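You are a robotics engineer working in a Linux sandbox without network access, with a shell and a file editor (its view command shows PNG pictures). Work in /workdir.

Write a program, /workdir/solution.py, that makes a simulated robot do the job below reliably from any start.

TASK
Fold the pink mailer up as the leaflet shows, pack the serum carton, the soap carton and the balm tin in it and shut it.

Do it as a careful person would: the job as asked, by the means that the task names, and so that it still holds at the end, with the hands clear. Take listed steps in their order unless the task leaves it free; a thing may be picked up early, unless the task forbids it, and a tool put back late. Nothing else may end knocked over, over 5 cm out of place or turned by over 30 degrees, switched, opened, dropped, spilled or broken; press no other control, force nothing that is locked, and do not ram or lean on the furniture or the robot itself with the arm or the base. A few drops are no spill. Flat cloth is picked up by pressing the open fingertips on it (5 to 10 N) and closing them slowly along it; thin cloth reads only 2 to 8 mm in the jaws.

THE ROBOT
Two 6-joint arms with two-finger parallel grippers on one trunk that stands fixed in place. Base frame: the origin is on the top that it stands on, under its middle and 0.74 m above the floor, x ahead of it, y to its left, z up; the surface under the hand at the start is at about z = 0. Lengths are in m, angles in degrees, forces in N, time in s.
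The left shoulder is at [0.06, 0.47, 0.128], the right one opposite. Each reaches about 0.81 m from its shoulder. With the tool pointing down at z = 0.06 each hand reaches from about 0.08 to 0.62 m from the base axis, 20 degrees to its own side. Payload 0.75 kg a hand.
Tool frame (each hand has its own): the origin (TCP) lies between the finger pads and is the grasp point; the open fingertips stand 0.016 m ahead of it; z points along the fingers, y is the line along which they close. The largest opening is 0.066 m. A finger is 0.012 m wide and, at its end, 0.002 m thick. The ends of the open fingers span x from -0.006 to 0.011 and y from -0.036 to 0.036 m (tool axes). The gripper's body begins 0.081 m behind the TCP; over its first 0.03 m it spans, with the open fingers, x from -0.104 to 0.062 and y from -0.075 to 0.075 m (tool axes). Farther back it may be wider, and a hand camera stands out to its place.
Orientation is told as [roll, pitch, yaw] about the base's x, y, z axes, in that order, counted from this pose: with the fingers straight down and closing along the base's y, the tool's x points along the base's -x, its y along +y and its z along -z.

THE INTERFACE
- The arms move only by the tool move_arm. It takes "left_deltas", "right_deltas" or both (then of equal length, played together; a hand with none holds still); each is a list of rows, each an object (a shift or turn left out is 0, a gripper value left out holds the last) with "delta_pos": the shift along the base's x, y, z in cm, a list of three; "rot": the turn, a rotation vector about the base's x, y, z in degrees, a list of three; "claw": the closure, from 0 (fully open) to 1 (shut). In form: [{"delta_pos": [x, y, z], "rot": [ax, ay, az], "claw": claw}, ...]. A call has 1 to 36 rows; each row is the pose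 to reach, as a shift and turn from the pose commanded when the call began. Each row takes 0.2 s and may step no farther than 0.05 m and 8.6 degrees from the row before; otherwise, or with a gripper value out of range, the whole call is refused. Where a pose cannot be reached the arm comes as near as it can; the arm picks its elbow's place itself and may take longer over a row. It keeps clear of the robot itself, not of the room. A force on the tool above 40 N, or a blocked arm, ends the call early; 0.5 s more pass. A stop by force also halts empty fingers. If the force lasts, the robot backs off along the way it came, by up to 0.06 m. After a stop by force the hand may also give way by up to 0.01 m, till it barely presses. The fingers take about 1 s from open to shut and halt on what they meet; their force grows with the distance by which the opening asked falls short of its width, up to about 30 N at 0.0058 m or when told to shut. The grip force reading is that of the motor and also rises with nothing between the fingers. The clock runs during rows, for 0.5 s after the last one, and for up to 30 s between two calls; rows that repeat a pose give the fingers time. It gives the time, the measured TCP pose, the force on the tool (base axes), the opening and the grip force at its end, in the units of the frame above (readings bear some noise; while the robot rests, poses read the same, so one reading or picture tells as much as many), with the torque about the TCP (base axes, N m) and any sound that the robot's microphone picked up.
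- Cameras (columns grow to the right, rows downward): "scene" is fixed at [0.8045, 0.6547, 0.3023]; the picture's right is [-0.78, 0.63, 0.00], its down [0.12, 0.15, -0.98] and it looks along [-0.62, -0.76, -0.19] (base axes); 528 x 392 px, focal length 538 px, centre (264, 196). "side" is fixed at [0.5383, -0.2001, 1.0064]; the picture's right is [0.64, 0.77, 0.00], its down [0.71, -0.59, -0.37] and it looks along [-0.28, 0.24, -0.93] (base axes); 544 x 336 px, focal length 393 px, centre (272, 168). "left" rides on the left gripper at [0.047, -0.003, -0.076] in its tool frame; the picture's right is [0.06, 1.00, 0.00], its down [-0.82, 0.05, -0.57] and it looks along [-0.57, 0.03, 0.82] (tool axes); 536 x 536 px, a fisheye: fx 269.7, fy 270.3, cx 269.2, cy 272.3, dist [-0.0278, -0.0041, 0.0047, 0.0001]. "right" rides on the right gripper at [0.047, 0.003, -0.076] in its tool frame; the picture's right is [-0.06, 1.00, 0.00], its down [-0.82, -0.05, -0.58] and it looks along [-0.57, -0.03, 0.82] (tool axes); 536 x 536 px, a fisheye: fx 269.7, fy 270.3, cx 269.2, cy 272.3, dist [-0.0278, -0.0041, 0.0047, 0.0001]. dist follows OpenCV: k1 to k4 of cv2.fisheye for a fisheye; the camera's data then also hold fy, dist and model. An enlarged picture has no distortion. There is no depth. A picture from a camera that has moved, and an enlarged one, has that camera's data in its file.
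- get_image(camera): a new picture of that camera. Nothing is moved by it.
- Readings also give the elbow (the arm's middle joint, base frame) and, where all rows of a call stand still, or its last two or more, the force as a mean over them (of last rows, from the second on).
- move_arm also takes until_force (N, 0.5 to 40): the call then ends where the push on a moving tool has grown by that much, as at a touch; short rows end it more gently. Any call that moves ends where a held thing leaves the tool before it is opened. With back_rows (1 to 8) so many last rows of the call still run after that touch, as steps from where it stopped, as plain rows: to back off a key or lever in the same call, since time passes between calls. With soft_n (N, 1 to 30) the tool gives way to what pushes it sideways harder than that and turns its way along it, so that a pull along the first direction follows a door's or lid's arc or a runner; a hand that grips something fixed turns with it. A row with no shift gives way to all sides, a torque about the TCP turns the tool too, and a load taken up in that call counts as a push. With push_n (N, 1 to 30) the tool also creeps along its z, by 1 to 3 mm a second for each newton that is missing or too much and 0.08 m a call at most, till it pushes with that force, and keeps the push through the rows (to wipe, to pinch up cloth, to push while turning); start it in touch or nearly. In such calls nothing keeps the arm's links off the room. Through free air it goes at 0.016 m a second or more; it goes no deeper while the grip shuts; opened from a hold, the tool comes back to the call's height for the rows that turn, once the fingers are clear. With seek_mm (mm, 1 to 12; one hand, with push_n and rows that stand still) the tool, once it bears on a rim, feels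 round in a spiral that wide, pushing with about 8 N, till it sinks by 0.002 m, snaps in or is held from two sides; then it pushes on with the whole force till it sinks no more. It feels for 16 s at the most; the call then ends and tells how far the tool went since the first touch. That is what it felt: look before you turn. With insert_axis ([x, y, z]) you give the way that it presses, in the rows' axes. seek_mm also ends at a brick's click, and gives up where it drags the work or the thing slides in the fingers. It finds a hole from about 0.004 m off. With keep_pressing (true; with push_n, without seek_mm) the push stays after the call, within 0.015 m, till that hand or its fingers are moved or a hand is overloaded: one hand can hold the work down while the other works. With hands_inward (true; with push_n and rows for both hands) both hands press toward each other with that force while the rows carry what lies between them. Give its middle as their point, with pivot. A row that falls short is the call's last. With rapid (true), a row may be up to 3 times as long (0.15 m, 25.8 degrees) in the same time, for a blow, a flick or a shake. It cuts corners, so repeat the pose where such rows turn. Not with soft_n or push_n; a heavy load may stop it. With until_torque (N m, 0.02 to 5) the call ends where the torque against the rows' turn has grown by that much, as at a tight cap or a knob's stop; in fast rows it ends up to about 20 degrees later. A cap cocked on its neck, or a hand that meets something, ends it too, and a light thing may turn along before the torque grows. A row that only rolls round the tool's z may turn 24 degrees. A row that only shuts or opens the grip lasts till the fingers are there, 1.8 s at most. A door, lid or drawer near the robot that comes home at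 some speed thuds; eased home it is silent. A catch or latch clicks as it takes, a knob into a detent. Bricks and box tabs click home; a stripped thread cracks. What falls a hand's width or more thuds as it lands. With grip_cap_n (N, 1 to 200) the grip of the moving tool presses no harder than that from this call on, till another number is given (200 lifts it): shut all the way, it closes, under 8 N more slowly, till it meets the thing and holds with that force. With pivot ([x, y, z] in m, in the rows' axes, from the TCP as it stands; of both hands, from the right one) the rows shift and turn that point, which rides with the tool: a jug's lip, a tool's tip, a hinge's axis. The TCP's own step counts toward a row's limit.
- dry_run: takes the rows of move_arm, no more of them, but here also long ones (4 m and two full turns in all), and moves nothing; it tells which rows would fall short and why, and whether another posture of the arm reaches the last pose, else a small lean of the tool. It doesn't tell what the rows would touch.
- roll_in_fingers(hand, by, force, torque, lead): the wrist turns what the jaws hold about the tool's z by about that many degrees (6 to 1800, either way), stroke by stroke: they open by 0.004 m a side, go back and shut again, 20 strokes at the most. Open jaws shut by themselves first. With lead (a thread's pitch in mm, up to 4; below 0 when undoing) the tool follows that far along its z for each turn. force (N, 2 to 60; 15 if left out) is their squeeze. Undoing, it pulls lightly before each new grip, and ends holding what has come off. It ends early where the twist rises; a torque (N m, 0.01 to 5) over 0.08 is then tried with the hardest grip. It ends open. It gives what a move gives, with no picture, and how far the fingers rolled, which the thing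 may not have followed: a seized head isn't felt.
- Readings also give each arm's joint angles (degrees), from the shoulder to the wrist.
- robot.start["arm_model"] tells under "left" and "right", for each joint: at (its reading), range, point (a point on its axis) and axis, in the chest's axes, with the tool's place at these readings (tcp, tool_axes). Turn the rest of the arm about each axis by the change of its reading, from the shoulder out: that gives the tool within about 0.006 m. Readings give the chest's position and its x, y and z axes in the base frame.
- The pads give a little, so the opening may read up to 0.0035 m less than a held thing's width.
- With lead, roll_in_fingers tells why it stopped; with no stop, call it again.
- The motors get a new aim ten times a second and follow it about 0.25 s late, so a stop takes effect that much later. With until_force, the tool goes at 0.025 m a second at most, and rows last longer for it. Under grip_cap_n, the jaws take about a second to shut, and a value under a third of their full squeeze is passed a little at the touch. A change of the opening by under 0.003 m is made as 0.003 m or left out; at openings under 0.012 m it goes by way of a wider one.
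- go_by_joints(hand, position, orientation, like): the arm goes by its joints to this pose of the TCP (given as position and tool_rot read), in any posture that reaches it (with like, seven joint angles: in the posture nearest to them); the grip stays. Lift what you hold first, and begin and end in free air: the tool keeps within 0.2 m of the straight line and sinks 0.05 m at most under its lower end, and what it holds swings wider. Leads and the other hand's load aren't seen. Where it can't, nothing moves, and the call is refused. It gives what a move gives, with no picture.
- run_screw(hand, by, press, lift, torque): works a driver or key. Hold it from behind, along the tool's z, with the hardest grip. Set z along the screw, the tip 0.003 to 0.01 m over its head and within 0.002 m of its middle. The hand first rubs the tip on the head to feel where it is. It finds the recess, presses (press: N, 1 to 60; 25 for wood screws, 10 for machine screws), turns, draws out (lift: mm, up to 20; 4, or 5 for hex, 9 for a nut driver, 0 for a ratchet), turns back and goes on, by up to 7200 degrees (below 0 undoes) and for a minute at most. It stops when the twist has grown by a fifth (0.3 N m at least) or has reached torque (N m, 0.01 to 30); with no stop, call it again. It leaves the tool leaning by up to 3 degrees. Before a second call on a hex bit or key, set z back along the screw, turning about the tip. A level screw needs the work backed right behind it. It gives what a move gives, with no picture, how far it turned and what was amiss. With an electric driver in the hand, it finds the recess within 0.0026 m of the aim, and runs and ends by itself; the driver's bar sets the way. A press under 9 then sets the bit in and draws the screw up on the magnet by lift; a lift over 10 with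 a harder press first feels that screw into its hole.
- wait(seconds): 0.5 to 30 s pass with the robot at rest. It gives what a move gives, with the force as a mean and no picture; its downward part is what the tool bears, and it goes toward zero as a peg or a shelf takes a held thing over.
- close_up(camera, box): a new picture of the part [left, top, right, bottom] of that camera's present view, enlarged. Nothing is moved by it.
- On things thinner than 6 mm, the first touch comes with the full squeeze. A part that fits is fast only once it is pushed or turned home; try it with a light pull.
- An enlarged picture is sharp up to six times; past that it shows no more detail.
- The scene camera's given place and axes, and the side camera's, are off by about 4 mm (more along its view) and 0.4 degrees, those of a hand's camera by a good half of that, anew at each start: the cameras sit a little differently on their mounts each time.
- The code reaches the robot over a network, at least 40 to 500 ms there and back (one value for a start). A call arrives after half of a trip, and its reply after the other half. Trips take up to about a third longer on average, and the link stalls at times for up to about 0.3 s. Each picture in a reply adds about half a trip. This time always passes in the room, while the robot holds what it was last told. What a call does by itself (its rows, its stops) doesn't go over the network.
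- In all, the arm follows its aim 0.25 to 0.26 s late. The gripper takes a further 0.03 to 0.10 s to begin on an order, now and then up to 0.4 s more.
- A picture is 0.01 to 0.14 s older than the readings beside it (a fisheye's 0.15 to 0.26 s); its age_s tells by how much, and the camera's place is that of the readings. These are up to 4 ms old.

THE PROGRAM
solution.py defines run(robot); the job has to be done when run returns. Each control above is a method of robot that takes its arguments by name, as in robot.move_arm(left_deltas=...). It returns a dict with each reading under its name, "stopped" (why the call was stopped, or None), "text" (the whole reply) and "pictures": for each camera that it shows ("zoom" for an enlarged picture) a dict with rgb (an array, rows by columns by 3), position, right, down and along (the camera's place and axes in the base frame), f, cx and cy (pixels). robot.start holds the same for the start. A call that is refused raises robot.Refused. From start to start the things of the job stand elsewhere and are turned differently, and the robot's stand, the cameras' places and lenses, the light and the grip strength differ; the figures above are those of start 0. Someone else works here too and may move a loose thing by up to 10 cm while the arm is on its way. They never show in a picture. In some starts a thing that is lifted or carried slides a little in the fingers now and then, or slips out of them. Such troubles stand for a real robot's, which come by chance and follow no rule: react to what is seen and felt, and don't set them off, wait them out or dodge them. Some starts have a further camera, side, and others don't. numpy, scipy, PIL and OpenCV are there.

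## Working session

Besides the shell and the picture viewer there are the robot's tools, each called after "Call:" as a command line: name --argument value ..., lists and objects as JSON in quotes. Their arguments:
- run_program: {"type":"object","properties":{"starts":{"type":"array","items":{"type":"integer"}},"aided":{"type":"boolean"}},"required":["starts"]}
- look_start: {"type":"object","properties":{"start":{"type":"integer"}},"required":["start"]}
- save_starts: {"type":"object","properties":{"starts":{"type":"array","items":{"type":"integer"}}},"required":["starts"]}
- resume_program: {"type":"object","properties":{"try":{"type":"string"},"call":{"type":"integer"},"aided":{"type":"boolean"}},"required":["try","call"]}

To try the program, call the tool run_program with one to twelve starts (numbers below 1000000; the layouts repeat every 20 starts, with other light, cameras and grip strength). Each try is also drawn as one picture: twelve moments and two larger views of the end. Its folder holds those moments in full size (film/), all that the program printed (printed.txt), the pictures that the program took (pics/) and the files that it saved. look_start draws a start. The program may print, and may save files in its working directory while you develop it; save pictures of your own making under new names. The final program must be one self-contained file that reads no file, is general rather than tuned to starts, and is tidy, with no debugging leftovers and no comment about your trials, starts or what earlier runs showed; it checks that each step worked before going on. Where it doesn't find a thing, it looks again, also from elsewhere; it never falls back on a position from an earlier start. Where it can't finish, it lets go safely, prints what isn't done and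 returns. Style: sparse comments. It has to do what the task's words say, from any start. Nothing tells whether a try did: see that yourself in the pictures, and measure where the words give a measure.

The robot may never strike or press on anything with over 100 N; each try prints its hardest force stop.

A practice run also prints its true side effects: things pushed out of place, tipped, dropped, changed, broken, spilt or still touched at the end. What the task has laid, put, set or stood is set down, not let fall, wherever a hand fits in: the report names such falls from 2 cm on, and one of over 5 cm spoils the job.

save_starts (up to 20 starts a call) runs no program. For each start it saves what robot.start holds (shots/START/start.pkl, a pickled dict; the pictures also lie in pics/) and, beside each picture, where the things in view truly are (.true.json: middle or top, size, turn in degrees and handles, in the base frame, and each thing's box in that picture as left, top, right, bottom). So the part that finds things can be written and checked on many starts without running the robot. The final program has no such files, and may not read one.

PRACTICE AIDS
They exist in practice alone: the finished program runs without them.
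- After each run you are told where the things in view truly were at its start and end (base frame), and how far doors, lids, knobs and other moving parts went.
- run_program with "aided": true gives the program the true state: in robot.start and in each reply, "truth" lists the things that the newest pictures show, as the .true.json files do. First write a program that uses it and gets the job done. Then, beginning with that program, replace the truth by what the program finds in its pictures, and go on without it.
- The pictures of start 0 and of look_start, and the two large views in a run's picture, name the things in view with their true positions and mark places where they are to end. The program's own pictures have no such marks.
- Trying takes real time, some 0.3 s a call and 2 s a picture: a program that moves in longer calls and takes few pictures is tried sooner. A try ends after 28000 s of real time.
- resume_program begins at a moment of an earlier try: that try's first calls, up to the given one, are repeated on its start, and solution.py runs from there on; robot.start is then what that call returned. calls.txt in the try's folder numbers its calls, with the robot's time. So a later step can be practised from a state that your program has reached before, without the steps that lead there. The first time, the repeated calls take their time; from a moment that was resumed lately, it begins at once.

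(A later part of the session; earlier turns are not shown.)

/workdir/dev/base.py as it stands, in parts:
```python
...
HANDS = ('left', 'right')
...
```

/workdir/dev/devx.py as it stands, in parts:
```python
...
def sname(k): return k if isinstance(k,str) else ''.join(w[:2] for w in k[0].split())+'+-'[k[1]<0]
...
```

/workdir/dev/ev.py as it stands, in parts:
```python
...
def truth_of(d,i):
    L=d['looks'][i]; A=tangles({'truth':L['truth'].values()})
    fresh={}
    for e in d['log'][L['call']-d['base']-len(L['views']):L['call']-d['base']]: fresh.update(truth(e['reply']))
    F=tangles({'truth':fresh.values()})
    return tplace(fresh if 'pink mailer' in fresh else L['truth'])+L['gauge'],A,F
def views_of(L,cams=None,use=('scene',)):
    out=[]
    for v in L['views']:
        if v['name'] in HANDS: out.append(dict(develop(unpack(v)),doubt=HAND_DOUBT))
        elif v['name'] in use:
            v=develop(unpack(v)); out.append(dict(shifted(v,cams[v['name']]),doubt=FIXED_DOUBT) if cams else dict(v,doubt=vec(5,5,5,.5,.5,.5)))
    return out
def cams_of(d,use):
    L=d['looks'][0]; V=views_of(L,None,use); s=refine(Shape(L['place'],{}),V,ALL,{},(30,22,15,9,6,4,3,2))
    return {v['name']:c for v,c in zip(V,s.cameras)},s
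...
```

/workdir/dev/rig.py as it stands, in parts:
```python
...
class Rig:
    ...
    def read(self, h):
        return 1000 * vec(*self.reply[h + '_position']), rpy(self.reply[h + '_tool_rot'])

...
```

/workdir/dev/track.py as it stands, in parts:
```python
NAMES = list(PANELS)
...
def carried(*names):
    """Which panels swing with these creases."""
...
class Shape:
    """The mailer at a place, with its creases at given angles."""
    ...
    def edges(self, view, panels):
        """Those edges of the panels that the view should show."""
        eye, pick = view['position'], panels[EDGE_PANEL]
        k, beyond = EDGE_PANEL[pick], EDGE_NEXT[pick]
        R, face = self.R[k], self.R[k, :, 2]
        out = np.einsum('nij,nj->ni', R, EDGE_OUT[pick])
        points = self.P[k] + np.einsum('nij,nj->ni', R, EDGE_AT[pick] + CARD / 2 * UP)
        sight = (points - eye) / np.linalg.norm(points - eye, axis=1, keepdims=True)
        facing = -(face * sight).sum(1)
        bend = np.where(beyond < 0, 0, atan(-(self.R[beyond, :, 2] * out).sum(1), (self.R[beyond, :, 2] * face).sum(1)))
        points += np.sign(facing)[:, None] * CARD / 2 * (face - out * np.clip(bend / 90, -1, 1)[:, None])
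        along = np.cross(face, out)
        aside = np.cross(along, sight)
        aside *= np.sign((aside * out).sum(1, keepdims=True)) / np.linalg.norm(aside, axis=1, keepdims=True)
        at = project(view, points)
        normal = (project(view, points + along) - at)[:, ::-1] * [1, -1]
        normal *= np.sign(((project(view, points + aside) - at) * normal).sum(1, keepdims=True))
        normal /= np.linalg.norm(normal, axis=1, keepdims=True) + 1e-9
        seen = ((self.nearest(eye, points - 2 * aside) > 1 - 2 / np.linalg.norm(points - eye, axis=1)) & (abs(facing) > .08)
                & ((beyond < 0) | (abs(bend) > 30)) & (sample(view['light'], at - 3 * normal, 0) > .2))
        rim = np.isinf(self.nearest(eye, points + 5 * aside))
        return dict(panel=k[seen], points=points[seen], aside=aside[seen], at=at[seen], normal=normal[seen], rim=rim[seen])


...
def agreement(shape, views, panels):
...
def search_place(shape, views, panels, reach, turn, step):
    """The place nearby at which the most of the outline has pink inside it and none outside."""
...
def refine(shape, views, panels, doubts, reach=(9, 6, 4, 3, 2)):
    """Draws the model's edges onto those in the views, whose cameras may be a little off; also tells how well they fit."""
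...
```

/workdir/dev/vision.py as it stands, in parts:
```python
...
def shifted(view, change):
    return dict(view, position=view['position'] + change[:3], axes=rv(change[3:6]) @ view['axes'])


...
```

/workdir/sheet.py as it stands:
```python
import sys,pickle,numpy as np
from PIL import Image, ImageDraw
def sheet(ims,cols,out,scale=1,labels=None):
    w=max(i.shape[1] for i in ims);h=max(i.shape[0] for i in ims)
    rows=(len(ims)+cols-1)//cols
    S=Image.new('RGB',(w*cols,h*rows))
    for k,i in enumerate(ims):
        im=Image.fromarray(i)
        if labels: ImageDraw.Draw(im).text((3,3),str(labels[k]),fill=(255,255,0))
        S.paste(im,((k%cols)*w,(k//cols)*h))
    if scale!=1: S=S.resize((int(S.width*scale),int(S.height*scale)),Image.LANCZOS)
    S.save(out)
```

```bash
cd /workdir/dev; cat plan.py devx.py
```

```text
# ---------------------------------------------------------------- the job

# name: (size, place in the box, the hand's forward lean and sideways tilt, the grip's offset along the item)
ITEMS = {'balm tin': (vec(48, 48, 22), (22, -5), 0, 0, 0),
         'soap carton': (vec(68, 44, 22), (-19, 45), 19, 7, 0),
         'serum carton': (vec(96, 29, 29), (-2, -53), 15, -7, -8)}
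AHEAD = vec(1, 0, 0)


def lookout(h, u): return Pose(vec(u, 165 * SIDE[h], 160), inward(h, 18))


class Job(Hands):
    def __init__(self, rig, place):
        super().__init__(rig, place)
        self.holding = None

    def see(self, h, *names):
        """Looks at the mailer from this hand's side, and takes its place and the named angles from that."""
        self.rise(h, 135)
        spot = lookout(h, -25 if any(name[0] == 'back ear' for name in names) else 25)
        if np.linalg.norm(self.aim(h).at - spot.at) > (12 if names else 60):
            self.travel(hold=2, **{h: [spot]})
        self.measure(h, names)

    def square(self):
        """Slides the mailer to where both hands reach all of it."""
        for _ in range(3):
            if (abs(self.place - FOLD_PLACE) < [7, 7, 2.5]).all():
                return
            self.holding = None
            for h in HANDS:
                self.rise(h, 135)
            if self.angles.get(('inner', 1), 0) < 8:
                for h in HANDS:
                    self.pin(h, Pose(vec(30, 132 * SIDE[h], 0), inward(h, 14), 0), 6, 90)
                self.drag(HANDS, FOLD_PLACE)
                self.rise('left', 135)
            else:
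                self.pin('right', Pose(vec(-10, -39, 0), inward('right', 10, 180), 0), 6, 135)
                self.drag(['right'], np.r_[FOLD_PLACE[:2], self.place[2]])
            self.see('right')

    def hold(self, h, u, v, axes):
        if self.holding != (h, u, v):
            near = self.aim(h).at[2] < 30
            self.rise(h, 22)
            self.pin(h, Pose(vec(u, v, 0), axes, 0), 24, 18 if near else 130)
            self.holding = h, u, v
            self.see(other(h))

    def lift_front(self):
        self.hold('left', -18, -22, ori(-35, 38, 90))
        self.lift('right', vec(59, -28, 0), AHEAD, 61.3, 64, 15)
        self.angles['front'] = 25
        self.see('right', 'front')

    def fold_front(self):
        self.hold('left', -18, -22, ori(-35, 38, 90))
        self.fold('right', vec(59, -22, 0), AHEAD, 61.3, ori(150, 45, 90), 0, 166, 9, 10)
        self.angles.update({'front': 96, ('front ear', 1): -45, ('front ear', -1): -45})
        self.see('right', 'front')

    def hold_beside(self, h, u):
        self.hold(other(h), u, *((45, ori(-65, 35, 90)) if h == 'right' else (-39, inward('right', 10, 180))))

    def lift_back_ear(self, h):
        self.hold_beside(h, -84)
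        self.lift(h, vec(-84, 94.5 * SIDE[h], 0), vec(0, SIDE[h], 0), 55.8, 62, 7)
        self.angles['back ear', SIDE[h]] = 25
        self.see(h, ('back ear', SIDE[h]))

    def fold_back_ear(self, h):
        self.hold_beside(h, -84)
        self.fold(h, vec(-84, 94.5 * SIDE[h], 0), vec(0, SIDE[h], 0), 55.8, inward(h, 32), 46, 173, 2)
        self.angles['back ear', SIDE[h]] = 92
        self.see(h, ('back ear', SIDE[h]))

    def fold_front_ear(self, h):
        self.hold_for_side(h)
        self.sweep_front_ear(h)
        self.crease_front_ear(h)
        self.angles.update({('front ear', SIDE[h]): 94, 'front': 88})
        self.see(h, ('front ear', SIDE[h]), 'front')

    def hold_for_side(self, h):
        if h == 'left':
            self.hold_beside(h, -24)
        else:
            self.hold_box()

    def hold_box(self):
        if self.holding != 'wall':
            self.take_side('left')
            self.holding = 'wall'
            self.see('right')

    def lift_side(self, h):
        s = SIDE[h]
        self.hold_for_side(h)
        self.lift(h, vec(0, 162.5 * s, 0), vec(0, s, 0), 62.7, 70, 9)
        self.angles['inner', s] = 23
        self.see(h, ('inner', s))

    def crease_side(self, h):
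        s = SIDE[h]
        self.hold_for_side(h)
        self.raise_side(h)
        self.crease_top(h)
        self.angles.update({('outer', s): 41, ('top', s): 56, ('inner', s): 24})
        self.see(h, ('outer', s), ('top', s), ('inner', s))

    def hold_back_wall(self):
        for _ in range(3):
            if self.holding != 'back ear':
                self.holding = None
                self.see('right', 'back')
                self.raise_back_wall(self.angles.get('back', 0))
                self.holding, self.angles['back'] = 'back ear', 88
            self.see('left', 'back')
            if self.angles['back'] > 83:
                return
            self.release()
        raise Stuck('the back wall does not stand')

    def release(self):
        if self.holding == 'back ear':
            self.leave_back_ear()
            if self.angles.get(('outer', 1), 0) < 78:
                self.angles['back'] = .55 * self.angles['back'] - 5
        elif self.holding == 'wall':
            self.let_side_go('left')
        elif self.holding in (('tuck', 'left'), ('tuck', 'right')):
            self.leave_tuck(self.holding[1], self.angles.get('tuck', 0))
        self.holding = None

    def close_side(self, h):
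        s, heard = SIDE[h], self.rig.heard
        walls = [(name, s) for name in ('outer', 'top', 'inner')]
        for _ in range(3):
            self.hold_back_wall() if h == 'left' else self.hold_box()
            self.roll_side(h)
            self.leave_side(h)
            self.angles.update(zip(walls, (90, 76, 104)))
            self.see(h, *walls)
            if self.angles[walls[0]] > 78 and sum(map(self.angles.get, walls)) > 255:
                for _ in range(2):
                    if self.rig.heard < heard + 2:
                        self.seat_side(h)
            if self.rig.heard >= heard + 2:
                self.angles.update(dict.fromkeys(walls, 90))
                break
        if h == 'left':
            self.release()
        self.see('right', walls[0])

    def bring_box(self):
        self.hold_box()
        self.rig.travel(right=[Pose(vec(300, -300, 190), inward('right', 10))])
        self.drag(['left'], PACK_PLACE)
        self.release()
        self.see('left')

    def pack(self, name):
        rig, (size, (u, v), lean, tilt, off) = self.rig, ITEMS[name]
        grip = Pose(vec(off, 0, 9), ori(180, lean, 180), min(size[1] + 26, OPEN))
        gate = grip.within(vec(35, 170, 95), np.eye(3))
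        at, yaw = self.find(name, None)
        self.rise('left', 160)
        rig.travel(hold=2, left=[grip.within(at + 90 * UP, Rz(yaw)).but(width=OPEN)])
        at, yaw = self.find(name, (at, yaw))
        take = grip.within(at, Rz(yaw))
        rig.go(step=15, left=[take.moved((size[2] + 10) * UP), take.moved((size[2] - 3) * UP)])
        rig.settle('left')
        rig.go(step=10, left=[take])
        rig.go(hold=5, left=[take.but(width=0)])
        held = grip.but(width=0)
        put = held.within(vec(u, v, CARD + size[1] / 2 * abs(sin(tilt))), Rx(tilt))
        rig.go(step=15, left=[held.within(at + 80 * UP, Rz(yaw))])
        self.travel(left=[gate.but(width=0), put.moved(vec(10, 10, 85))])
        self.measure('left', ())
        self.go(step=15, left=[put.moved(70 * UP), put.moved(30 * UP)])
        rig.settle('left')
        self.go(step=6, left=[put.moved(-UP)])
        self.go(hold=3, left=[put.but(width=size[1] + 5)])
        self.go(step=15, left=[put.moved(by).but(width=size[1] + 5) for by in (60 * UP, vec(15, 15, 95))])
        self.see('left')

    def hold_tuck(self, h):
        if self.holding != ('tuck', h):
            self.take_tuck(h, self.angles.get('tuck', 0))
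            self.holding = 'tuck', h
            self.go(**{h: [self.aim(h).but(push=-8 * UP)]})

    def fold_tuck(self):
        self.hold_tuck('left')
        self.crease_tuck('left')
        self.angles['tuck'] = 55
        self.see('right', 'tuck')

    def fold_wing(self, h):
        self.hold_tuck(other(h))
        if h == 'left':
            self.see(h)
        self.pinch_wing(h)
        self.leave_wing(h)
        self.angles['wing', SIDE[h]] = 96
        self.see(h, ('wing', SIDE[h]))
        self.release()
        self.see(other(h), 'tuck')

    def shut(self):
        self.shut_lid()
        self.angles.update(lid=90, tuck=90)
        self.see('right', 'lid')

    def stages(self):
        """In the leaflet's order: the action, its argument, and the crease that has to stand at so many degrees after it."""
        yield self.square, None, None, 0
        yield self.lift_front, None, 'front', 14
        yield self.fold_front, None, 'front', 86
        for h in ('right', 'left'):
            yield self.lift_back_ear, h, ('back ear', SIDE[h]), 14
            yield self.fold_back_ear, h, ('back ear', SIDE[h]), 82
        for h in HANDS:
            yield self.fold_front_ear, h, ('front ear', SIDE[h]), 82
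            yield self.lift_side, h, ('inner', SIDE[h]), 14
            yield self.crease_side, h, ('top', SIDE[h]), 42
            yield self.close_side, h, ('outer', SIDE[h]), 78
        yield self.bring_box, None, None, 0
        for name in ITEMS:
            yield self.pack, name, None, 0
        yield self.fold_tuck, None, 'tuck', 42
        for h in ('right', 'left'):
            yield self.fold_wing, h, ('wing', SIDE[h]), 88
        yield self.shut, None, 'lid', 85

    def let_go(self):
        """Opens both hands and draws them back the way their fingers point."""
        self.release()
        for h in HANDS:
            now = self.pose(h)
            if now.at[2] < 150:
                now = now.but(width=min(now.width + 16, OPEN))
                back = now.moved(-70 * now.axes[:, 2])
                self.go(hold=3, **{h: [now]})
                self.go(step=15, **{h: [back, back.moved(max(140 - back.at[2], 0) * UP)]})

    def do(self, action, argument, crease, least):
        for _ in range(4):
            try:
                action(*[argument] * bool(argument))
                if self.angles.get(crease, 0) >= least:
                    return
            except Stuck as trouble:
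                print('Starting this step anew:', action.__name__, trouble)
                self.let_go()
                self.see('right', *[crease] * bool(crease))
                if crease and self.angles.get(crease, 0) >= least:
                    return
            if self.angles.get(('outer', 1), 0) < 78 and (abs(self.place - FOLD_PLACE) > [18, 18, 7]).any():
                self.let_go()
                self.square()
        raise Stuck('it did not take')


# ---- dev only
import sys, traceback
np.set_printoptions(suppress=True,linewidth=200,precision=1)
SHORT={'front wall':'front','back wall':'back','lid':'lid'}
for _w,_s in (('left',-1),('right',1)):
    for _a,_b in (('front ear','front ear'),('back ear','back ear'),('outer wall','outer'),('wall top','top'),('inner wall','inner'),('lid wing','wing')): SHORT[_w+' '+_a]=(_b,_s)
def truth(r): return {t['name'].replace('pink mailer ',''):t for t in r.get('truth',[])}
def tangles(r): return {SHORT.get(k,'tuck' if 'tuck' in k or 'flap' in k else k):t['now'] for k,t in truth(r).items() if 'now' in t}
def sname(k): return k if isinstance(k,str) else ''.join(w[:2] for w in k[0].split())+'+-'[k[1]<0]
def tplace(T):
    c=np.array(T['pink mailer']['centre'])[:2]*1000; a=wrap(2*(T['pink mailer']['yaw']-90))/2
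    loc={'front wall':(59,0),'back wall':(-59,0),'left outer wall':(0,-98),'right outer wall':(0,98)}
    A=np.array([(0,0)]+[loc[k] for k in loc if k in T]); B=np.array([c]+[np.array(T[k]['pivot'][:2])*1000 for k in loc if k in T])
    return least_squares(lambda x:np.r_[(A@Rz(x[2])[:2,:2].T+x[:2]-B).ravel(),(x[2]-a)*1.0],[*c,a]).x
DRY=False
class D: chunk={}; log=[]; looks=[]; marks={}; job=None; gauge=np.zeros(3); known={}; rig=None
def packed(view):
    v={k:x for k,x in view.items() if k not in('pink','light','rgb')}; v['png']=cv2.imencode('.png',view['rgb'])[1]; return v
def _call(self,name,**args):
    reply=getattr(self.robot,name)(**args)
    if 'left_position' in reply: self.reply=reply
    self.heard+=reply['text'].count('click')
    D.known.update(truth(reply)); D.rig=self
    st=[(f.name,f.lineno) for f in traceback.extract_stack()[:-1] if f.filename.endswith('solution.py') and f.name not in('<lambda>','send','_chunked','go','travel','<module>','run')]
    D.log.append(dict(name=name,stack=st,args={k:(len(v) if 'deltas' in k else v) for k,v in args.items()},reply={k:v for k,v in reply.items() if k not in('pictures','arm_model')},
        aim={h:tuple(a.aim) for h,a in self.arms.items()},pose={h:tuple(self.pose(h)) for h in HANDS},low={h:a.low for h,a in self.arms.items()},place=None if D.job is None else D.job.place.copy()))
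    return reply
Rig.call=_call
def state_of(job):
    return dict(t=job.rig.reply['t'],p=job.rig.reply['right_position'],arms={h:dict(vars(a),aim=tuple(a.aim),sent=tuple(a.sent)) for h,a in job.rig.arms.items()},calls=len(D.log)+D.base,gauge=D.gauge,known=dict(D.known),
        job={k:pickle.loads(pickle.dumps(v)) for k,v in vars(job).items() if k!='rig'},fixed=job.rig.fixed)
def restore(robot,S):
    rig=Rig(robot); rig.fixed=S['fixed']
    for h,a in S['arms'].items():
        vars(rig.arms[h]).update(a)
        for k in ('aim','sent'): setattr(rig.arms[h],k,Pose(*a[k]))
    job=Job(rig,S['job']['place']); vars(job).update(S['job']); D.gauge=S['gauge']; D.known=dict(S['known']); D.base=S['calls']
    return job
def gather(job,h,tag,names=(),centre=None,half=150):
    rig=job.rig; views=[rig.look(h),rig.zoom('scene',placed(job.place)[0]+[0,0,50] if centre is None else centre,half)]
    if D.more:
        if 'side' in rig.fixed: views.append(rig.zoom('side',placed(job.place)[0]+[0,0,50] if centre is None else centre,half+70))
    D.looks.append(dict(tag=tag,call=len(D.log)+D.base,step=D.step,hand=h,names=names,views=[packed(v) for v in views],place=job.place.copy(),angles=dict(job.angles),truth=dict(D.known),fresh=truth(D.log[-1]['reply']),gauge=D.gauge,
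        poses={k:tuple(rig.pose(k)) for k in HANDS}))
def t_measure(self,h,names):
    if DRY: return
    gather(self,h,'mailer',names)
    if 'pink mailer' not in truth(D.log[-1]['reply']): self.rig.look('scene')
    self.place=tplace(truth(D.log[-1]['reply']))+D.gauge
    A=tangles({'truth':D.known.values()}); self.angles.update({k:A[k] for k in names if k in A})
def t_find(self,name,near):
    if not DRY:
        if near is None: self.rig.look('scene')
        else: gather(self,'left','item',(name,),near[0],110)
    t=D.known[name]; yaw=t['yaw']%180 if name!='balm tin' else 70
    return vec(*(1000*vec(*t['centre'][:2])+D.gauge[:2]),1000*t['foot_top_z'][0]),min(yaw,104)
_send=Rig.send
def _chunked(self,rows,**o):
    names=[f.name for f in traceback.extract_stack()]
    n=max([c for k,c in D.chunk.items() if k in names]+[0])
    if not n or DRY: return _send(self,rows,**o)
    for i in range(0,max(map(len,rows.values())),n): _send(self,{h:r[i:i+n] for h,r in rows.items()},**o)
Rig.send=_chunked
def dev_run(robot,first=None,last=None,aided=('measure','find'),more=True,chunk={}):
    D.chunk=chunk
    D.base=0; D.more=more; D.step='calibrate'; D.known.update(truth(robot.start)); job=None
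    if 'measure' in aided: Job.measure=t_measure
    if 'find' in aided: Job.find=t_find
    try:
        if first: job=restore(robot,min(STATES,key=lambda S:abs(S.get('t',0)-robot.start['t'])+1000*abs(vec(*S.get('p',[0,0,0]))-robot.start['right_position']).sum()))
        elif DRY: rig=Rig(robot); [rig.jump(h,PARK[h]) for h in HANDS]; job=Job(rig,vec(*D.dry_place))
        else:
            rig=Rig(robot); job=Job(rig,calibrate(rig))
            if aided: rig.look('scene'); D.gauge=job.place-tplace(truth(D.log[-1]['reply']))
        D.job=job
        S=list(job.stages()); names=[s[0].__name__+('_'+s[1].split()[0] if s[1] else '') for s in S]
        if first: vars(job).setdefault('holding',None)
        else: job.see('right')
        for name,stage in list(zip(names,S))[names.index(first) if first else 0:names.index(last)+1 if last else None]:
            D.step=name; D.marks[name]=state_of(job)
            if DRY: print('\n==',name,file=sys.stderr)
            job.do(*stage)
        print('DONE',D.step); D.marks['end']=state_of(job)
    except Stuck as e:
        print('STUCK in',D.step,e)
        if DRY: raise
    finally:
        if not DRY: pickle.dump(dict(log=D.log,looks=D.looks,marks=D.marks,base=D.base,gauge=D.gauge),open('dev.pkl','wb'))
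```

```bash
cd /workdir/dev; cat ev.py h.py tools.py sim.py; cat ../tr; ls ../runs | tail -30; du -sh ../runs; df -h /workdir | tail -1
```

```text
exec(open('/workdir/dev/h.py').read())
HAND_DOUBT,FIXED_DOUBT=vec(.7,.7,.7,.15,.15,.15),vec(1,1,1,.12,.12,.12)
ALL=np.ones(len(NAMES),bool)
def truth_of(d,i):
    L=d['looks'][i]; A=tangles({'truth':L['truth'].values()})
    fresh={}
    for e in d['log'][L['call']-d['base']-len(L['views']):L['call']-d['base']]: fresh.update(truth(e['reply']))
    F=tangles({'truth':fresh.values()})
    return tplace(fresh if 'pink mailer' in fresh else L['truth'])+L['gauge'],A,F
def views_of(L,cams=None,use=('scene',)):
    out=[]
    for v in L['views']:
        if v['name'] in HANDS: out.append(dict(develop(unpack(v)),doubt=HAND_DOUBT))
        elif v['name'] in use:
            v=develop(unpack(v)); out.append(dict(shifted(v,cams[v['name']]),doubt=FIXED_DOUBT) if cams else dict(v,doubt=vec(5,5,5,.5,.5,.5)))
    return out
def cams_of(d,use):
    L=d['looks'][0]; V=views_of(L,None,use); s=refine(Shape(L['place'],{}),V,ALL,{},(30,22,15,9,6,4,3,2))
    return {v['name']:c for v,c in zip(V,s.cameras)},s
def show(shape,views,scale=1,gain=1.2):
    ims=[]
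    for v,c in zip(views,shape.cameras):
        v=shifted(v,c); e=shape.edges(v,ALL); im=cv2.resize(np.clip(v['rgb']*gain,0,255).astype(np.uint8),None,fx=scale,fy=scale,interpolation=cv2.INTER_CUBIC)
        for p,r in zip(e['at'],e['rim']): cv2.circle(im,tuple(np.round((p*scale-.5)*16).astype(int).tolist()),16,(0,255,0) if r else (0,120,255),-1,cv2.LINE_AA,4)
        ims.append(im[:int(392*scale),:int(528*scale)])
    return ims
exec(open('/workdir/dev/tools.py').read().replace("os.path.abspath(__file__)","'/workdir/dev/tools.py'"))
exec(open('/workdir/dev/handmodel.py').read())
import sys,glob,json,os
from PIL import Image, ImageDraw
_d=os.path.dirname(os.path.abspath(__file__))
for _f in open(_d+'/LIB').read().split(): exec(compile(open(_d+'/'+_f).read(),_f,'exec'))
sys.path.insert(0,_d+'/..')
from sheet import sheet
def rundir(pat): return sorted(glob.glob('/workdir/runs/'+pat))[-1]
def load(pat,f='log.pkl'): return pickle.load(open(rundir(pat)+'/'+f,'rb'))
def dense(P,step=4.):
    out=[]
    for a,b in zip(P,np.roll(P,-1,0)):
        n=max(1,int(np.linalg.norm(b-a)/step)); out+=[a+(b-a)*k/n for k in range(n)]
    return np.array(out)
def overlay(c,place,q={},scale=1,gain=1.0):
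    im=cv2.resize(np.clip(c['rgb']*gain,0,255).astype(np.uint8),None,fx=scale,fy=scale,interpolation=cv2.INTER_CUBIC)
    F=frames(q,placed(place))
    for n,P in [(n,v[3]) for n,v in PANELS.items()]+[('floor',s) for s in SLOTS]:
        P=dense(P); X=F[n][0]+np.c_[P,np.full(len(P),CARD/2)]@F[n][1].T
        uv=project(c,X)*scale-0.5
        if np.abs(uv).max()<5000: cv2.polylines(im,[np.round(uv*16).astype(np.int32)],True,(0,255,0),1,cv2.LINE_AA,4)
    return im
class Fake:
    def __init__(s,start): s.start=start
def zooms(pat,cols=4,scale=.75,gain=1.5,kind='zoom',pick=None):
    fs=[f for f in sorted(glob.glob(rundir(pat)+'/pics/*'+kind+'.png')) if '/000_' not in f]
    if pick is not None: fs=[fs[i] for i in pick]
    sheet([np.clip(np.array(Image.open(f))[...,:3]*gain,0,255).astype(np.uint8) for f in fs],min(cols,len(fs)),'/workdir/v/a.png',scale,[os.path.basename(f)[:-4] for f in fs])
def dev(pat): return load(pat,'dev.pkl')
def trace(pat,a=0,b=9999,hands=HANDS,only=None,full=False):
    d=dev(pat) if isinstance(pat,str) else pat; last={}; pl=None; n=len(d['log'])
    if a<0: a+=n+d['base']+1
    for i,e in enumerate(d['log'],d['base']+1):
        r=e['reply']; T=truth(r); st='/'.join(f for f,_ in e['stack'] if f not in('dev_run','_call','until','against','do','t_measure','gather','look','zoom'))
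        show=a<=i<=b and (only is None or only in st)
        if 'pink mailer' in T: pl=tplace(T)+d['gauge']
        A=tangles(r); ch={k:v for k,v in A.items() if abs(v-last.get(k,0))>1.5}; last.update(ch)
        if e['name'] in('get_image','close_up'):
            if show and (ch or e['name']=='close_up' and e['args']['camera']=='scene'): print(i,'   see',pl,' '.join('%s=%.0f'%(sname(k),v) for k,v in ch.items()))
            continue
        if not show: continue
        out='%d %s:%d'%(i,st[-44:],e['stack'][-1][1] if e['stack'] else 0); p,R=placed(e['place'] if e['place'] is not None else [0,0,0])
        for h in hands:
            if h+'_deltas' in e['args'] or full or r.get('stopped'):
                at=R.T@(e['pose'][h][0]-p); aim=R.T@(e['aim'][h][0]-p); f=R.T@vec(*r[h+'_wrist_force']); push=R.T@e['aim'][h][3]
                out+=' |%s %s d%s F%s P%s w%.1f'%(h[0].upper(),at.round().astype(int),(at-aim),f.round().astype(int),push.round().astype(int),1000*r[h+'_grip_width'])
        if pl is not None and e['place'] is not None and abs((pl-e['place'])*[1,1,2]).max()>2.5: out+=' M%s'%(pl-e['place'])
        if ch: out+=' '+' '.join('%s=%.0f'%(sname(k),v) for k,v in ch.items())
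        if r.get('stopped'): out+=' STOP '+r['stopped'][:60]
        if 'click' in r['text']: out+=' CLICK%d'%r['text'].count('click')
        print(re.sub(r'\[ +','[',re.sub(' +',' ',out)))
def unpack(v):
    v=dict(v); v['rgb']=cv2.imdecode(v.pop('png'),1); return v
# offline dry run of solution.py against an ideal robot: catches exceptions, reach and hand-to-hand clearance
import sys,pickle,os,io,contextlib
os.makedirs('/tmp/dry',exist_ok=True); os.chdir('/tmp/dry')
exec(compile(open('/workdir/solution.py').read(),'/workdir/solution.py','exec'))
exec(open('/workdir/dev/handmodel.py').read())
start=pickle.load(open('/workdir/runs/023_start4/log.pkl','rb'))[0][2]; D.dry_place=eval(os.environ.get('PLACE','279,-128,4'))
if 'STATES' in globals(): STATES=STATES[:1]; STATE=STATES[0]
OVER=True; WHERE=[]
class Ideal:
    class Refused(Exception): pass
    def __init__(s):
        s.plan={}; s.done=0; s.start=start; s.n=0; s.t=0; s.rig=None; s.key=None; s.tree=None
        s.cmd={h:(1000*vec(*start[h+'_position']),rpy(start[h+'_tool_rot'])) for h in HANDS}; s.w={h:66. for h in HANDS}
        if 'STATE' in globals():
            s.cmd={h:STATE['arms'][h]['sent'][:2] for h in HANDS}; s.w={h:STATE['arms'][h]['sent'][2] for h in HANDS}; s.start=s.reply()
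    def reply(s):
        r=dict(start,t=s.t,stopped=None,text='')
        for h in HANDS:
            p,R=s.cmd[h]
            if s.rig:
                q=ik(h,p,R); a=s.rig.arms[h]; sag,band=droop(h,q,a.aim.push); p,R=fk(h,q+sag-a.way*band*.9-a.trim)
            r[h+'_position']=list(p/1000); r[h+'_tool_rot']=list(Rotation.from_matrix(R@DOWN).as_euler('xyz',degrees=True)); r[h+'_grip_width']=s.w[h]/1000
        return r
    def move_arm(s,left_deltas=None,right_deltas=None,**k):
        s.n+=1; base=dict(s.cmd); worst=(99,0); near={}; low={}; items={}
        job=JOB[0] if JOB else None; key=job and (tuple(job.angles.items()),tuple(job.place))
        if job and key!=s.key: s.key=key; X,s.names=panel_points(job.angles,job.place); s.tree=cKDTree(X) if len(X) else None
        for i in range(len(left_deltas or right_deltas)):
            for h,d in (('left',left_deltas),('right',right_deltas)):
                if d: s.cmd[h]=(base[h][0]+10*vec(*d[i]['delta_pos']),rv(d[i]['rot'])@base[h][1]); s.w[h]=66*(1-d[i]['claw'])
            s.t+=.2
            true={}
            for h in HANDS:
                q=ik(h,*s.cmd[h]); a=s.rig.arms[h]; push=(s.plan[h][s.done+i].push if h in s.plan and s.done+i<len(s.plan[h]) else a.aim.push)
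                true[h]=fk(h,q+droop(h,q,push)[0]+a.offset); true[h]=(true[h][0]-a.low*UP,true[h][1])
            worst=min(worst,(clearance({h:Pose(p+R@TIP,R,s.w[h]) for h,(p,R) in true.items()}),i))
            for h,(p,R) in true.items():
                P=hand_points(h,Pose(p+R@TIP,R,s.w[h])); body=((P-p-R@TIP)@R[:,2]<-70)
                m=(P[:,1]>138)&(P[:,0]>160)&(P[:,0]<385)
                if m.any() and 'pack' not in WHERE and D.step[:6] not in('fold_t','fold_w','shut'): items[h]=min(items.get(h,99),P[m,2].min())
                low[h]=min(low.get(h,99),P[body,2].min())
                if s.tree is not None and (left_deltas if h=='left' else right_deltas):
                    d,k=s.tree.query(P,distance_upper_bound=30); a=d.argmin()
                    if d[a]<near.get(h,(5,))[0]: near[h]=(d[a],sname(s.names[k[a]]),i,(P[a]-p-R@TIP)@R)
        s.done+=i+1
        for h,v in near.items(): print('!',s.n,'/'.join(WHERE[-3:]),h,'%.0f from %s row %d at'%v[:3],v[3].round(),file=sys.stderr)
        for h,v in low.items():
            if v<8: print('!',s.n,'/'.join(WHERE[-3:]),h,'body at z %.0f'%v,file=sys.stderr)
        for h,v in items.items():
            if v<48: print('!',s.n,'/'.join(WHERE[-3:]),h,'over the items at z %.0f'%v,file=sys.stderr)
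        s.t+=.5
        if worst[0]<15: print('!',s.n,'/'.join(WHERE[-3:]),'hands clear by %.0f at row %d'%worst,file=sys.stderr)
        return s.reply()
    def go_by_joints(s,hand,position,orientation): s.n+=1; s.cmd[hand]=(1000*vec(*position),rpy(orientation)); return s.reply()
    def wait(s,seconds): s.n+=1; s.t+=seconds; return s.reply()
    def get_image(s,camera): s.n+=1; return s.reply()
    def close_up(s,camera,box): s.n+=1; r=s.reply(); r['pictures']={'zoom':r['pictures'][camera]}; return r
_i=Rig.__init__
def _init(self,robot): _i(self,robot); robot.rig=self
Rig.__init__=_init
JOB=[]
_h=Hands.__init__
def _hinit(self,*a): _h(self,*a); JOB[:]=[self]
Hands.__init__=_hinit
_g=Rig.go
def _go(self,step=25.,turn=6.,hold=0,lead=.9,**paths):
    self.robot.plan=divided(paths,{h:self.arms[h].aim for h in paths},step,turn); self.robot.done=0
    r=_g(self,step,turn,hold,lead,**paths); self.robot.plan={}; return r
Rig.go=_go
DRY=True
_c=Rig.call
def _cc(self,name,**a):
    WHERE[:]=[f.name for f in traceback.extract_stack() if f.filename.endswith('solution.py') and f.name not in('<lambda>','send','go','<module>','run','dev_run','until','against','do','_chunked')][1:]
    return _c(self,name,**a)
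Rig.call=_cc
R=Ideal()
with contextlib.redirect_stdout(io.StringIO()): run(R)
print('\ndry ok',R.n,'calls',round(R.t),'s')
#!/bin/bash
python3 -c "
exec(open('/workdir/dev/h.py').read())
trace($1)"
061_start1
061_start10
061_start12
061_start3
061_start7
061_start8
062_start1
062_start12
062_start3
062_start7
062_start8
063_start1
063_start10
063_start12
063_start14
063_start16
063_start3
063_start7
064_start24
064_start25
064_start26
064_start29
064_start31
064_start33
064_start35
065_start24
065_start26
065_start29
065_start31
065_start35
3.1G	../runs
/dev/vda        252G  4.6G   77G   6% /
```

```bash
cd /workdir; cat > /tmp/e1.py <<'E'
exec(open('/workdir/dev/ev.py').read())
for pat in ['065_start26','065_start35']:
    d=dev(pat); print(pat)
    for i,L in enumerate(d['looks']):
        if L['tag']!='mailer': print(i,L['step'],L['tag'],L['names']); continue
        pl,A,F=truth_of(d,i)
        off={sname(k):(round(L['angles'].get(k,0)),round(v)) for k,v in A.items() if abs(v-L['angles'].get(k,0))>4 or k in L['names']}
        print(i,L['step'],L['hand'][0],[sname(n) for n in L['names']],(pl-L['place']).round(1),' '.join('%s %d>%d'%(k,*v) for k,v in off.items()))
E
python3 /tmp/e1.py
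```

```text
065_start26
0 calibrate r [] [0. 0. 0.] 
1 square r [] [ 4.1  4.5 -2.2] 
2 lift_front r [] [-0.  -0.3  0. ] 
3 lift_front r ['front'] [-1.  -1.  -0.7] front 25>22
4 fold_front r ['front'] [0. 0. 0.] front 96>96
5 lift_back_ear_right r [] [-0.1  1.  -0.1] 
6 lift_back_ear_right r ['baea-'] [0. 0. 0.] baea- 25>25
7 fold_back_ear_right r ['baea-'] [0. 0. 0.] baea- 92>94
8 lift_back_ear_left l [] [ 0.2 -0.  -0. ] 
9 lift_back_ear_left l ['baea+'] [0. 0. 0.] baea+ 25>2
10 lift_back_ear_left l ['baea+'] [0. 0. 0.] baea+ 25>25
11 fold_back_ear_left l ['baea+'] [0. 0. 0.] baea+ 92>94
12 fold_front_ear_left l [] [-0.3 -1.  -0.1] 
13 fold_front_ear_left l ['frea+', 'front'] [ 0.1 -0.  -0.1] front 88>84 frea+ 94>95
14 lift_side_left l ['in+'] [0. 0. 0.] in+ 23>28
15 crease_side_left l ['ou+', 'to+', 'in+'] [0. 0. 0.] in+ 24>30 ou+ 41>44 to+ 56>56 frea+ 95>89
16 close_side_left r ['back'] [-0.7 -1.   0.2] back 0>0 frea+ 95>89
17 close_side_left l ['back'] [-5.2 -0.3  2.6] back 88>91 frea+ 95>89 baea- 94>88
18 close_side_left l ['ou+', 'to+', 'in+'] [2.  0.7 1.1] in+ 104>99 ou+ 90>90 to+ 76>80 baea+ 94>90 frea+ 95>90 baea- 94>86
19 close_side_left r ['ou+'] [ 1.8  1.8 -0.5] in+ 90>99 ou+ 90>90 to+ 90>80 baea+ 94>90 frea+ 95>90 baea- 94>86
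20 fold_front_ear_right r [] [-0.9 -0.6  0.1] in+ 90>100 to+ 90>81 baea+ 94>90 frea+ 95>90 baea- 94>86
21 fold_front_ear_right r ['frea-', 'front'] [1.  1.5 0.6] in+ 90>100 front 88>89 to+ 90>81 baea+ 94>90 frea+ 95>90 baea- 94>86 frea- 94>89
22 lift_side_right r ['in-'] [-1.4  0.2 -0.4] in+ 90>99 to+ 90>81 baea+ 94>90 frea+ 95>90 ou- 0>14 baea- 94>86 in- 23>19 to- 0>9
23 crease_side_right r ['ou-', 'to-', 'in-'] [-1.6 -0.5 -0.2] in+ 90>99 to+ 90>82 baea+ 94>90 frea+ 95>90 ou- 41>40 baea- 94>89 in- 24>22 to- 56>56
24 close_side_right r ['ou-', 'to-', 'in-'] [0. 1. 0.] in+ 90>99 to+ 90>82 baea+ 94>90 frea+ 95>90 ou- 90>90 in- 104>99 to- 76>80
25 close_side_right r ['ou-'] [0. 0. 0.] in+ 90>99 to+ 90>82 baea+ 94>90 frea+ 95>90 ou- 90>90 in- 90>99 to- 90>80
26 bring_box l [] [ 3.   0.6 -0.1] in+ 90>98 to+ 90>82 baea+ 94>90 frea+ 95>90 in- 90>99 to- 90>80
27 pack_balm item ('balm tin',)
28 pack_balm l [] [ 0.1 -0.1  0.1] in+ 90>98 to+ 90>82 baea+ 94>90 frea+ 95>90 in- 90>99 to- 90>80
29 pack_balm l [] [-0.1  0.1 -0.1] in+ 90>98 to+ 90>82 baea+ 94>90 frea+ 95>90 in- 90>99 to- 90>80
30 pack_soap item ('soap carton',)
31 pack_soap l [] [ 0.1 -0.1  0.1] in+ 90>98 to+ 90>82 baea+ 94>90 frea+ 95>90 in- 90>99 to- 90>80
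32 pack_soap l [] [-0.1  0.1 -0.1] in+ 90>98 to+ 90>82 baea+ 94>90 frea+ 95>90 in- 90>99 to- 90>80
33 pack_serum item ('serum carton',)
34 pack_serum l [] [ 0.1 -0.3  0.1] in+ 90>98 to+ 90>82 baea+ 94>90 frea+ 95>90 in- 90>99 to- 90>80
35 pack_serum l [] [-0.1  0.3 -0.1] in+ 90>98 to+ 90>82 baea+ 94>90 frea+ 95>90 in- 90>99 to- 90>80
36 fold_tuck r ['tuck'] [ 0.1 -0.1 -0.4] in+ 90>98 to+ 90>82 baea+ 94>90 frea+ 95>90 in- 90>99 to- 90>80 tuck 55>55
37 fold_wing_right r ['wi-'] [-0.9  1.5  0.4] in+ 90>98 to+ 90>82 baea+ 94>90 frea+ 95>90 in- 90>99 to- 90>80 wi- 96>93
38 fold_wing_right l ['tuck'] [ 0.2  0.  -0.1] in+ 90>97 to+ 90>82 baea+ 94>90 frea+ 95>90 in- 90>99 to- 90>80 tuck 55>53
39 fold_wing_left l [] [ 0.5 -0.6 -0.6] in+ 90>97 to+ 90>82 baea+ 94>90 frea+ 95>90 in- 90>99 to- 90>80
40 fold_wing_left l ['wi+'] [ 0.2 -2.1 -0.3] in+ 90>97 to+ 90>82 baea+ 94>90 frea+ 95>90 in- 90>99 to- 90>80 wi+ 96>93
41 fold_wing_left r ['tuck'] [ 0.3  0.7 -0.2] in+ 90>97 to+ 90>82 baea+ 94>90 frea+ 95>90 in- 90>99 to- 90>80 tuck 53>53
42 shut r ['lid'] [ 8.3 -0.7 -0.6] in+ 90>97 to+ 90>82 baea+ 94>90 frea+ 95>90 lid 90>91 in- 90>99 to- 90>80
065_start35
0 calibrate r [] [0. 0. 0.] 
1 square r [] [ 0.9  1.9 -1.9] 
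2 lift_front r [] [ 0.7 -1.1 -0.3] 
3 lift_front r ['front'] [-1.  -0.8 -0.5] front 25>19
4 fold_front r ['front'] [-0.   0.2 -0. ] front 96>96
5 lift_back_ear_right r [] [-0.   0.6  0.5] 
6 lift_back_ear_right r ['baea-'] [0. 0. 0.] baea- 25>23
7 fold_back_ear_right r ['baea-'] [0. 0. 0.] baea- 92>93
8 lift_back_ear_left l [] [-0.1 -0.  -0.2] 
9 lift_back_ear_left l ['baea+'] [ 0.1 -0.2 -0.2] baea+ 25>27
10 fold_back_ear_left l ['baea+'] [0. 0. 0.] baea+ 92>93
11 fold_front_ear_left l [] [-1.1 -0.8  0.2] 
12 fold_front_ear_left l ['frea+', 'front'] [ 0.1 -0.5 -0.2] front 88>87 frea+ 94>95
13 lift_side_left l ['in+'] [ 0.1 -0.2 -0.2] in+ 23>30
14 crease_side_left l ['ou+', 'to+', 'in+'] [0. 0. 0.] ou+ 41>14 to+ 56>-1 in+ 24>28
15 crease_side_left l ['ou+', 'to+', 'in+'] [ 0.   0.3 -0. ] frea+ 95>88 ou+ 41>37 to+ 56>46 in+ 24>32
16 close_side_left r ['back'] [-0.3 -0.6 -0.2] frea+ 95>88 back 0>0
17 close_side_left l ['back'] [ 0.2 -1.4  0.4] frea+ 95>88 back 88>90
18 close_side_left l ['ou+', 'to+', 'in+'] [ 2.  -0.8  1.2] frea+ 95>90 ou+ 90>90 to+ 76>77 in+ 104>102 baea- 93>88
19 close_side_left r ['ou+'] [-0.9  1.5  0.6] frea+ 95>90 ou+ 90>90 baea- 93>88
20 fold_front_ear_right r [] [0.1 2.8 0.2] frea+ 95>90 baea- 93>88
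21 fold_front_ear_right r ['frea-', 'front'] [1.7 0.  0.5] front 88>89 frea+ 95>90 frea- 94>90 baea- 93>88
22 lift_side_right r ['in-'] [-0.7 -0.  -0.5] frea+ 95>90 in- 23>26 baea- 93>88
23 crease_side_right r ['ou-', 'to-', 'in-'] [-1.1 -1.   0.2] frea+ 95>90 ou- 41>30 to- 56>41 in- 24>36
24 crease_side_right r ['ou-', 'to-', 'in-'] [-3. -2. -0.] frea+ 95>90 ou- 41>37 to- 56>41 in- 24>46 baea- 93>88
25 crease_side_right r ['ou-', 'to-', 'in-'] [-1.9 -1.3 -0.4] frea+ 95>90 ou- 41>37 to- 56>41 in- 24>46 baea- 93>87
26 crease_side_right r ['ou-', 'to-', 'in-'] [ 0.7 -0.7  0.4] frea+ 95>90 ou- 41>37 to- 56>41 in- 24>46 baea- 93>87
```

```bash
cd /workdir; python3 - <<'E'
import re
s=open('dev/track.py').read()
s=s.replace("> 1 - 2 / np.linalg.norm(points - eye, axis=1))","> 1 - 1 / np.linalg.norm(points - eye, axis=1))")
s+='''

def guesses(name):
    """The ways in which a crease may stand; a side wall's three are tried together."""
    if name[0] == 'outer':
        s = name[1]
        return [{name: a, ('top', s): min(.62 * b, 80), ('inner', s): b - min(.62 * b, 80)}
                for a in range(0, 97, 6) for b in range(0, 185, 9)]
    return [{name: a} for a in range(-60 if name[0] == 'front ear' else 0, 125, 3)]


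def shown(angles):
    """All panels but the ears that a closed side wall hides."""
    hidden = [(ear, s) for s in (1, -1) for ear in ('front ear', 'back ear') if angles.get(('inner', s), 0) > 80]
    return ~carried(*hidden)


def follow(shape, views, names, reach=12, turn=4, step=3):
    """Finds the mailer near where it was, then the named creases' angles."""
    steady = shown(shape.angles) & ~carried(*names)
    doubts = {name: 3 for name, a in shape.angles.items() if a and steady[NAMES.index(name)]}
    shape = refine(Shape(search_place(shape, views, steady, reach, turn, step), shape.angles), views, steady, doubts)
    aligned, angles = [shifted(view, change) for view, change in zip(views, shape.cameras)], shape.angles
    for name in names:
        panels = carried(name) & ~carried(*[n for n in names[names.index(name) + 1:]])
        angles = max(({**angles, **guess} for guess in guesses(name)),
                     key=lambda a: agreement(Shape(shape.place, a), aligned, panels & shown(a)))
    doubts = {name: 3 for name, a in angles.items() if (a or name in names) and shown(angles)[NAMES.index(name)]}
    return refine(Shape(shape.place, angles), views, shown(angles), doubts, (5, 4, 3, 2))
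'''
open('dev/track.py','w').write(s)
E
cat > dev/e2.py <<'E'
exec(open('/workdir/dev/ev.py').read())
def names_of(L):
    n=[k for k in L['names'] if not (k[0] in('top','inner') and ('outer',k[1]) in L['names'])]
    return sorted(n,key=lambda k:k!='front')
def evaluate(pat,use=('scene',),quiet=False,idx=None):
    d=dev(pat); cams,s=cams_of(d,use); print(pat,{k:v.round(1) for k,v in cams.items() if k not in HANDS},s.found,s.rims); errs=[]
    for i,L in enumerate(d['looks']):
        if L['tag']!='mailer' or idx and i not in idx: continue
        pl,A,F=truth_of(d,i); V=views_of(L,cams,use); t=time.time()
        s=follow(Shape(L['place'],L['angles']),V,names_of(L)); e=s.place-pl; bad=abs(e*[1,1,2.5]).max()>3.5
        out=[]
        for k in L['names']:
            if k[0]=='top': continue
            f=lambda B:B.get(k,0)+(B.get(('top',k[1]),0) if k[0]=='inner' else 0)+(B.get(('outer',k[1]),0) if k[0]=='inner' and ('outer',k[1]) not in L['names'] else 0)
            out.append('%s %d/%d%s'%(sname(k),f(s.angles),f(A),'' if k in F else '?')); bad|=abs(f(s.angles)-f(A))>6
        errs.append(e)
        if bad or not quiet: print(' !'[int(bad)],i,L['step'],L['hand'][0],e.round(1),' '.join(out),s.found,s.rims,'%.1fs'%(time.time()-t))
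    errs=np.array(errs); print('mean',np.median(errs,0).round(2),'rms',errs.std(0).round(2))
if __name__=='__main__':
    for p in sys.argv[2:]: evaluate(p,quiet=sys.argv[1]=='q')
E
python3 dev/e2.py v 065_start26
```

```text
065_start26 {'scene': array([ 6.4, -1.3, -0. , -0.3,  0.1, -0.7])} [199, 169] [201, 185]
  0 calibrate r [-1.   0.7  0.4]  [199, 169] [201, 185] 0.1s
  1 square r [-1.3  0.7  0.5]  [177, 184] [178, 187] 0.1s
  2 lift_front r [-1.5  0.8  0.4]  [141, 164] [145, 167] 0.1s
  3 lift_front r [-1.2  1.1  0.5] front 22/21 [166, 159] [171, 162] 0.2s
  4 fold_front r [-1.2  1.2  0.4] front 96/96 [190, 170] [198, 176] 0.2s
  5 lift_back_ear_right r [-1.2  1.   0.5]  [214, 158] [216, 175] 0.1s
  6 lift_back_ear_right r [-1.2  0.5  0.6] baea- 24/24 [208, 177] [209, 201] 0.2s
  7 fold_back_ear_right r [-1.2  0.4  0.6] baea- 93/93 [208, 181] [210, 203] 0.2s
  8 lift_back_ear_left l [-0.8  0.2  0.6]  [192, 194] [200, 202] 0.1s
  9 lift_back_ear_left l [-0.7  0.5  0.6] baea+ 1/2 [176, 195] [182, 203] 0.2s
  10 lift_back_ear_left l [-1.   0.7  0.6] baea+ 25/25 [175, 189] [182, 197] 0.2s
  11 fold_back_ear_left l [-0.8 -0.   0.6] baea+ 92/93 [175, 197] [184, 205] 0.2s
  12 fold_front_ear_left l [-0.3  0.1  0.7]  [176, 189] [180, 194] 0.1s
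  13 fold_front_ear_left l [-1.  -0.4  0.8] frea+ 95/95 front 85/84 [165, 180] [174, 188] 0.2s
  14 lift_side_left l [-1.2 -0.9  0.6] in+ 26/28 [166, 124] [175, 145] 0.2s
  15 crease_side_left l [-2.   1.1  0.8] ou+ 43/44? in+ 87/85 [123, 108] [132, 123] 0.8s
  16 close_side_left r [-1.   1.1  0.5] back 0/0? [215, 134] [218, 139] 0.2s
  17 close_side_left l [-0.3  0.1  0.2] back 91/90 [111, 94] [113, 125] 0.2s
! 18 close_side_left l [-1.9 -1.6  0.6] ou+ 89/89? in+ 135/179? [74, 86] [104, 133] 0.8s
  19 close_side_left r [-2.2  0.3  0.9] ou+ 86/89 [173, 146] [175, 155] 0.7s
  20 fold_front_ear_right r [-1.7  0.9  0.7]  [161, 135] [174, 140] 0.1s
  21 fold_front_ear_right r [-2.3  0.7  0.6] frea- 89/89 front 88/88 [156, 133] [159, 141] 0.2s
! 22 lift_side_right r [-2.1  1.   0.8] in- 16/42? [156, 140] [162, 155] 0.1s
  23 crease_side_right r [-2.1  1.4  0.8] ou- 37/39? in- 84/78 [113, 114] [117, 127] 0.7s
! 24 close_side_right r [-1.5  1.1  0.6] ou- 90/89? in- 76/179? [83, 102] [95, 110] 0.7s
  25 close_side_right r [-1.6  1.1  0.7] ou- 90/89? [83, 99] [95, 109] 0.8s
  26 bring_box l [-0.   1.6  0.5]  [114, 106] [116, 111] 0.1s
  28 pack_balm l [0.4 1.5 0.7]  [40, 105] [64, 113] 0.1s
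  29 pack_balm l [0.1 1.9 0.5]  [113, 108] [115, 115] 0.1s
  31 pack_soap l [-0.4  2.6  0.6]  [44, 109] [75, 113] 0.1s
  32 pack_soap l [-0.   1.7  0.6]  [113, 109] [115, 115] 0.1s
  34 pack_serum l [-1.4  1.   0.8]  [28, 120] [50, 125] 0.1s
  35 pack_serum l [0.2 2.  0.5]  [113, 109] [115, 115] 0.1s
  36 fold_tuck r [-0.5  1.3  0.6] tuck 56/55 [118, 109] [122, 122] 0.2s
  37 fold_wing_right r [0.5 1.7 0.5] wi- 93/93 [112, 116] [120, 134] 0.2s
  38 fold_wing_right l [-0.1  1.9  0.4] tuck 53/53? [121, 118] [124, 124] 0.2s
  39 fold_wing_left l [-0.2  1.9  0.6]  [121, 117] [125, 121] 0.1s
  40 fold_wing_left l [-0.3 -0.7  0.5] wi+ 92/93 [115, 110] [126, 115] 0.2s
  41 fold_wing_left r [0.3 1.  0.5] tuck 49/53? [112, 106] [127, 111] 0.2s
  42 shut r [-1.2 -0.5  0.3] lid 87/91? [151, 131] [154, 137] 0.2s
mean [-1.   1.   0.6] rms [0.8 0.8 0.1]
```

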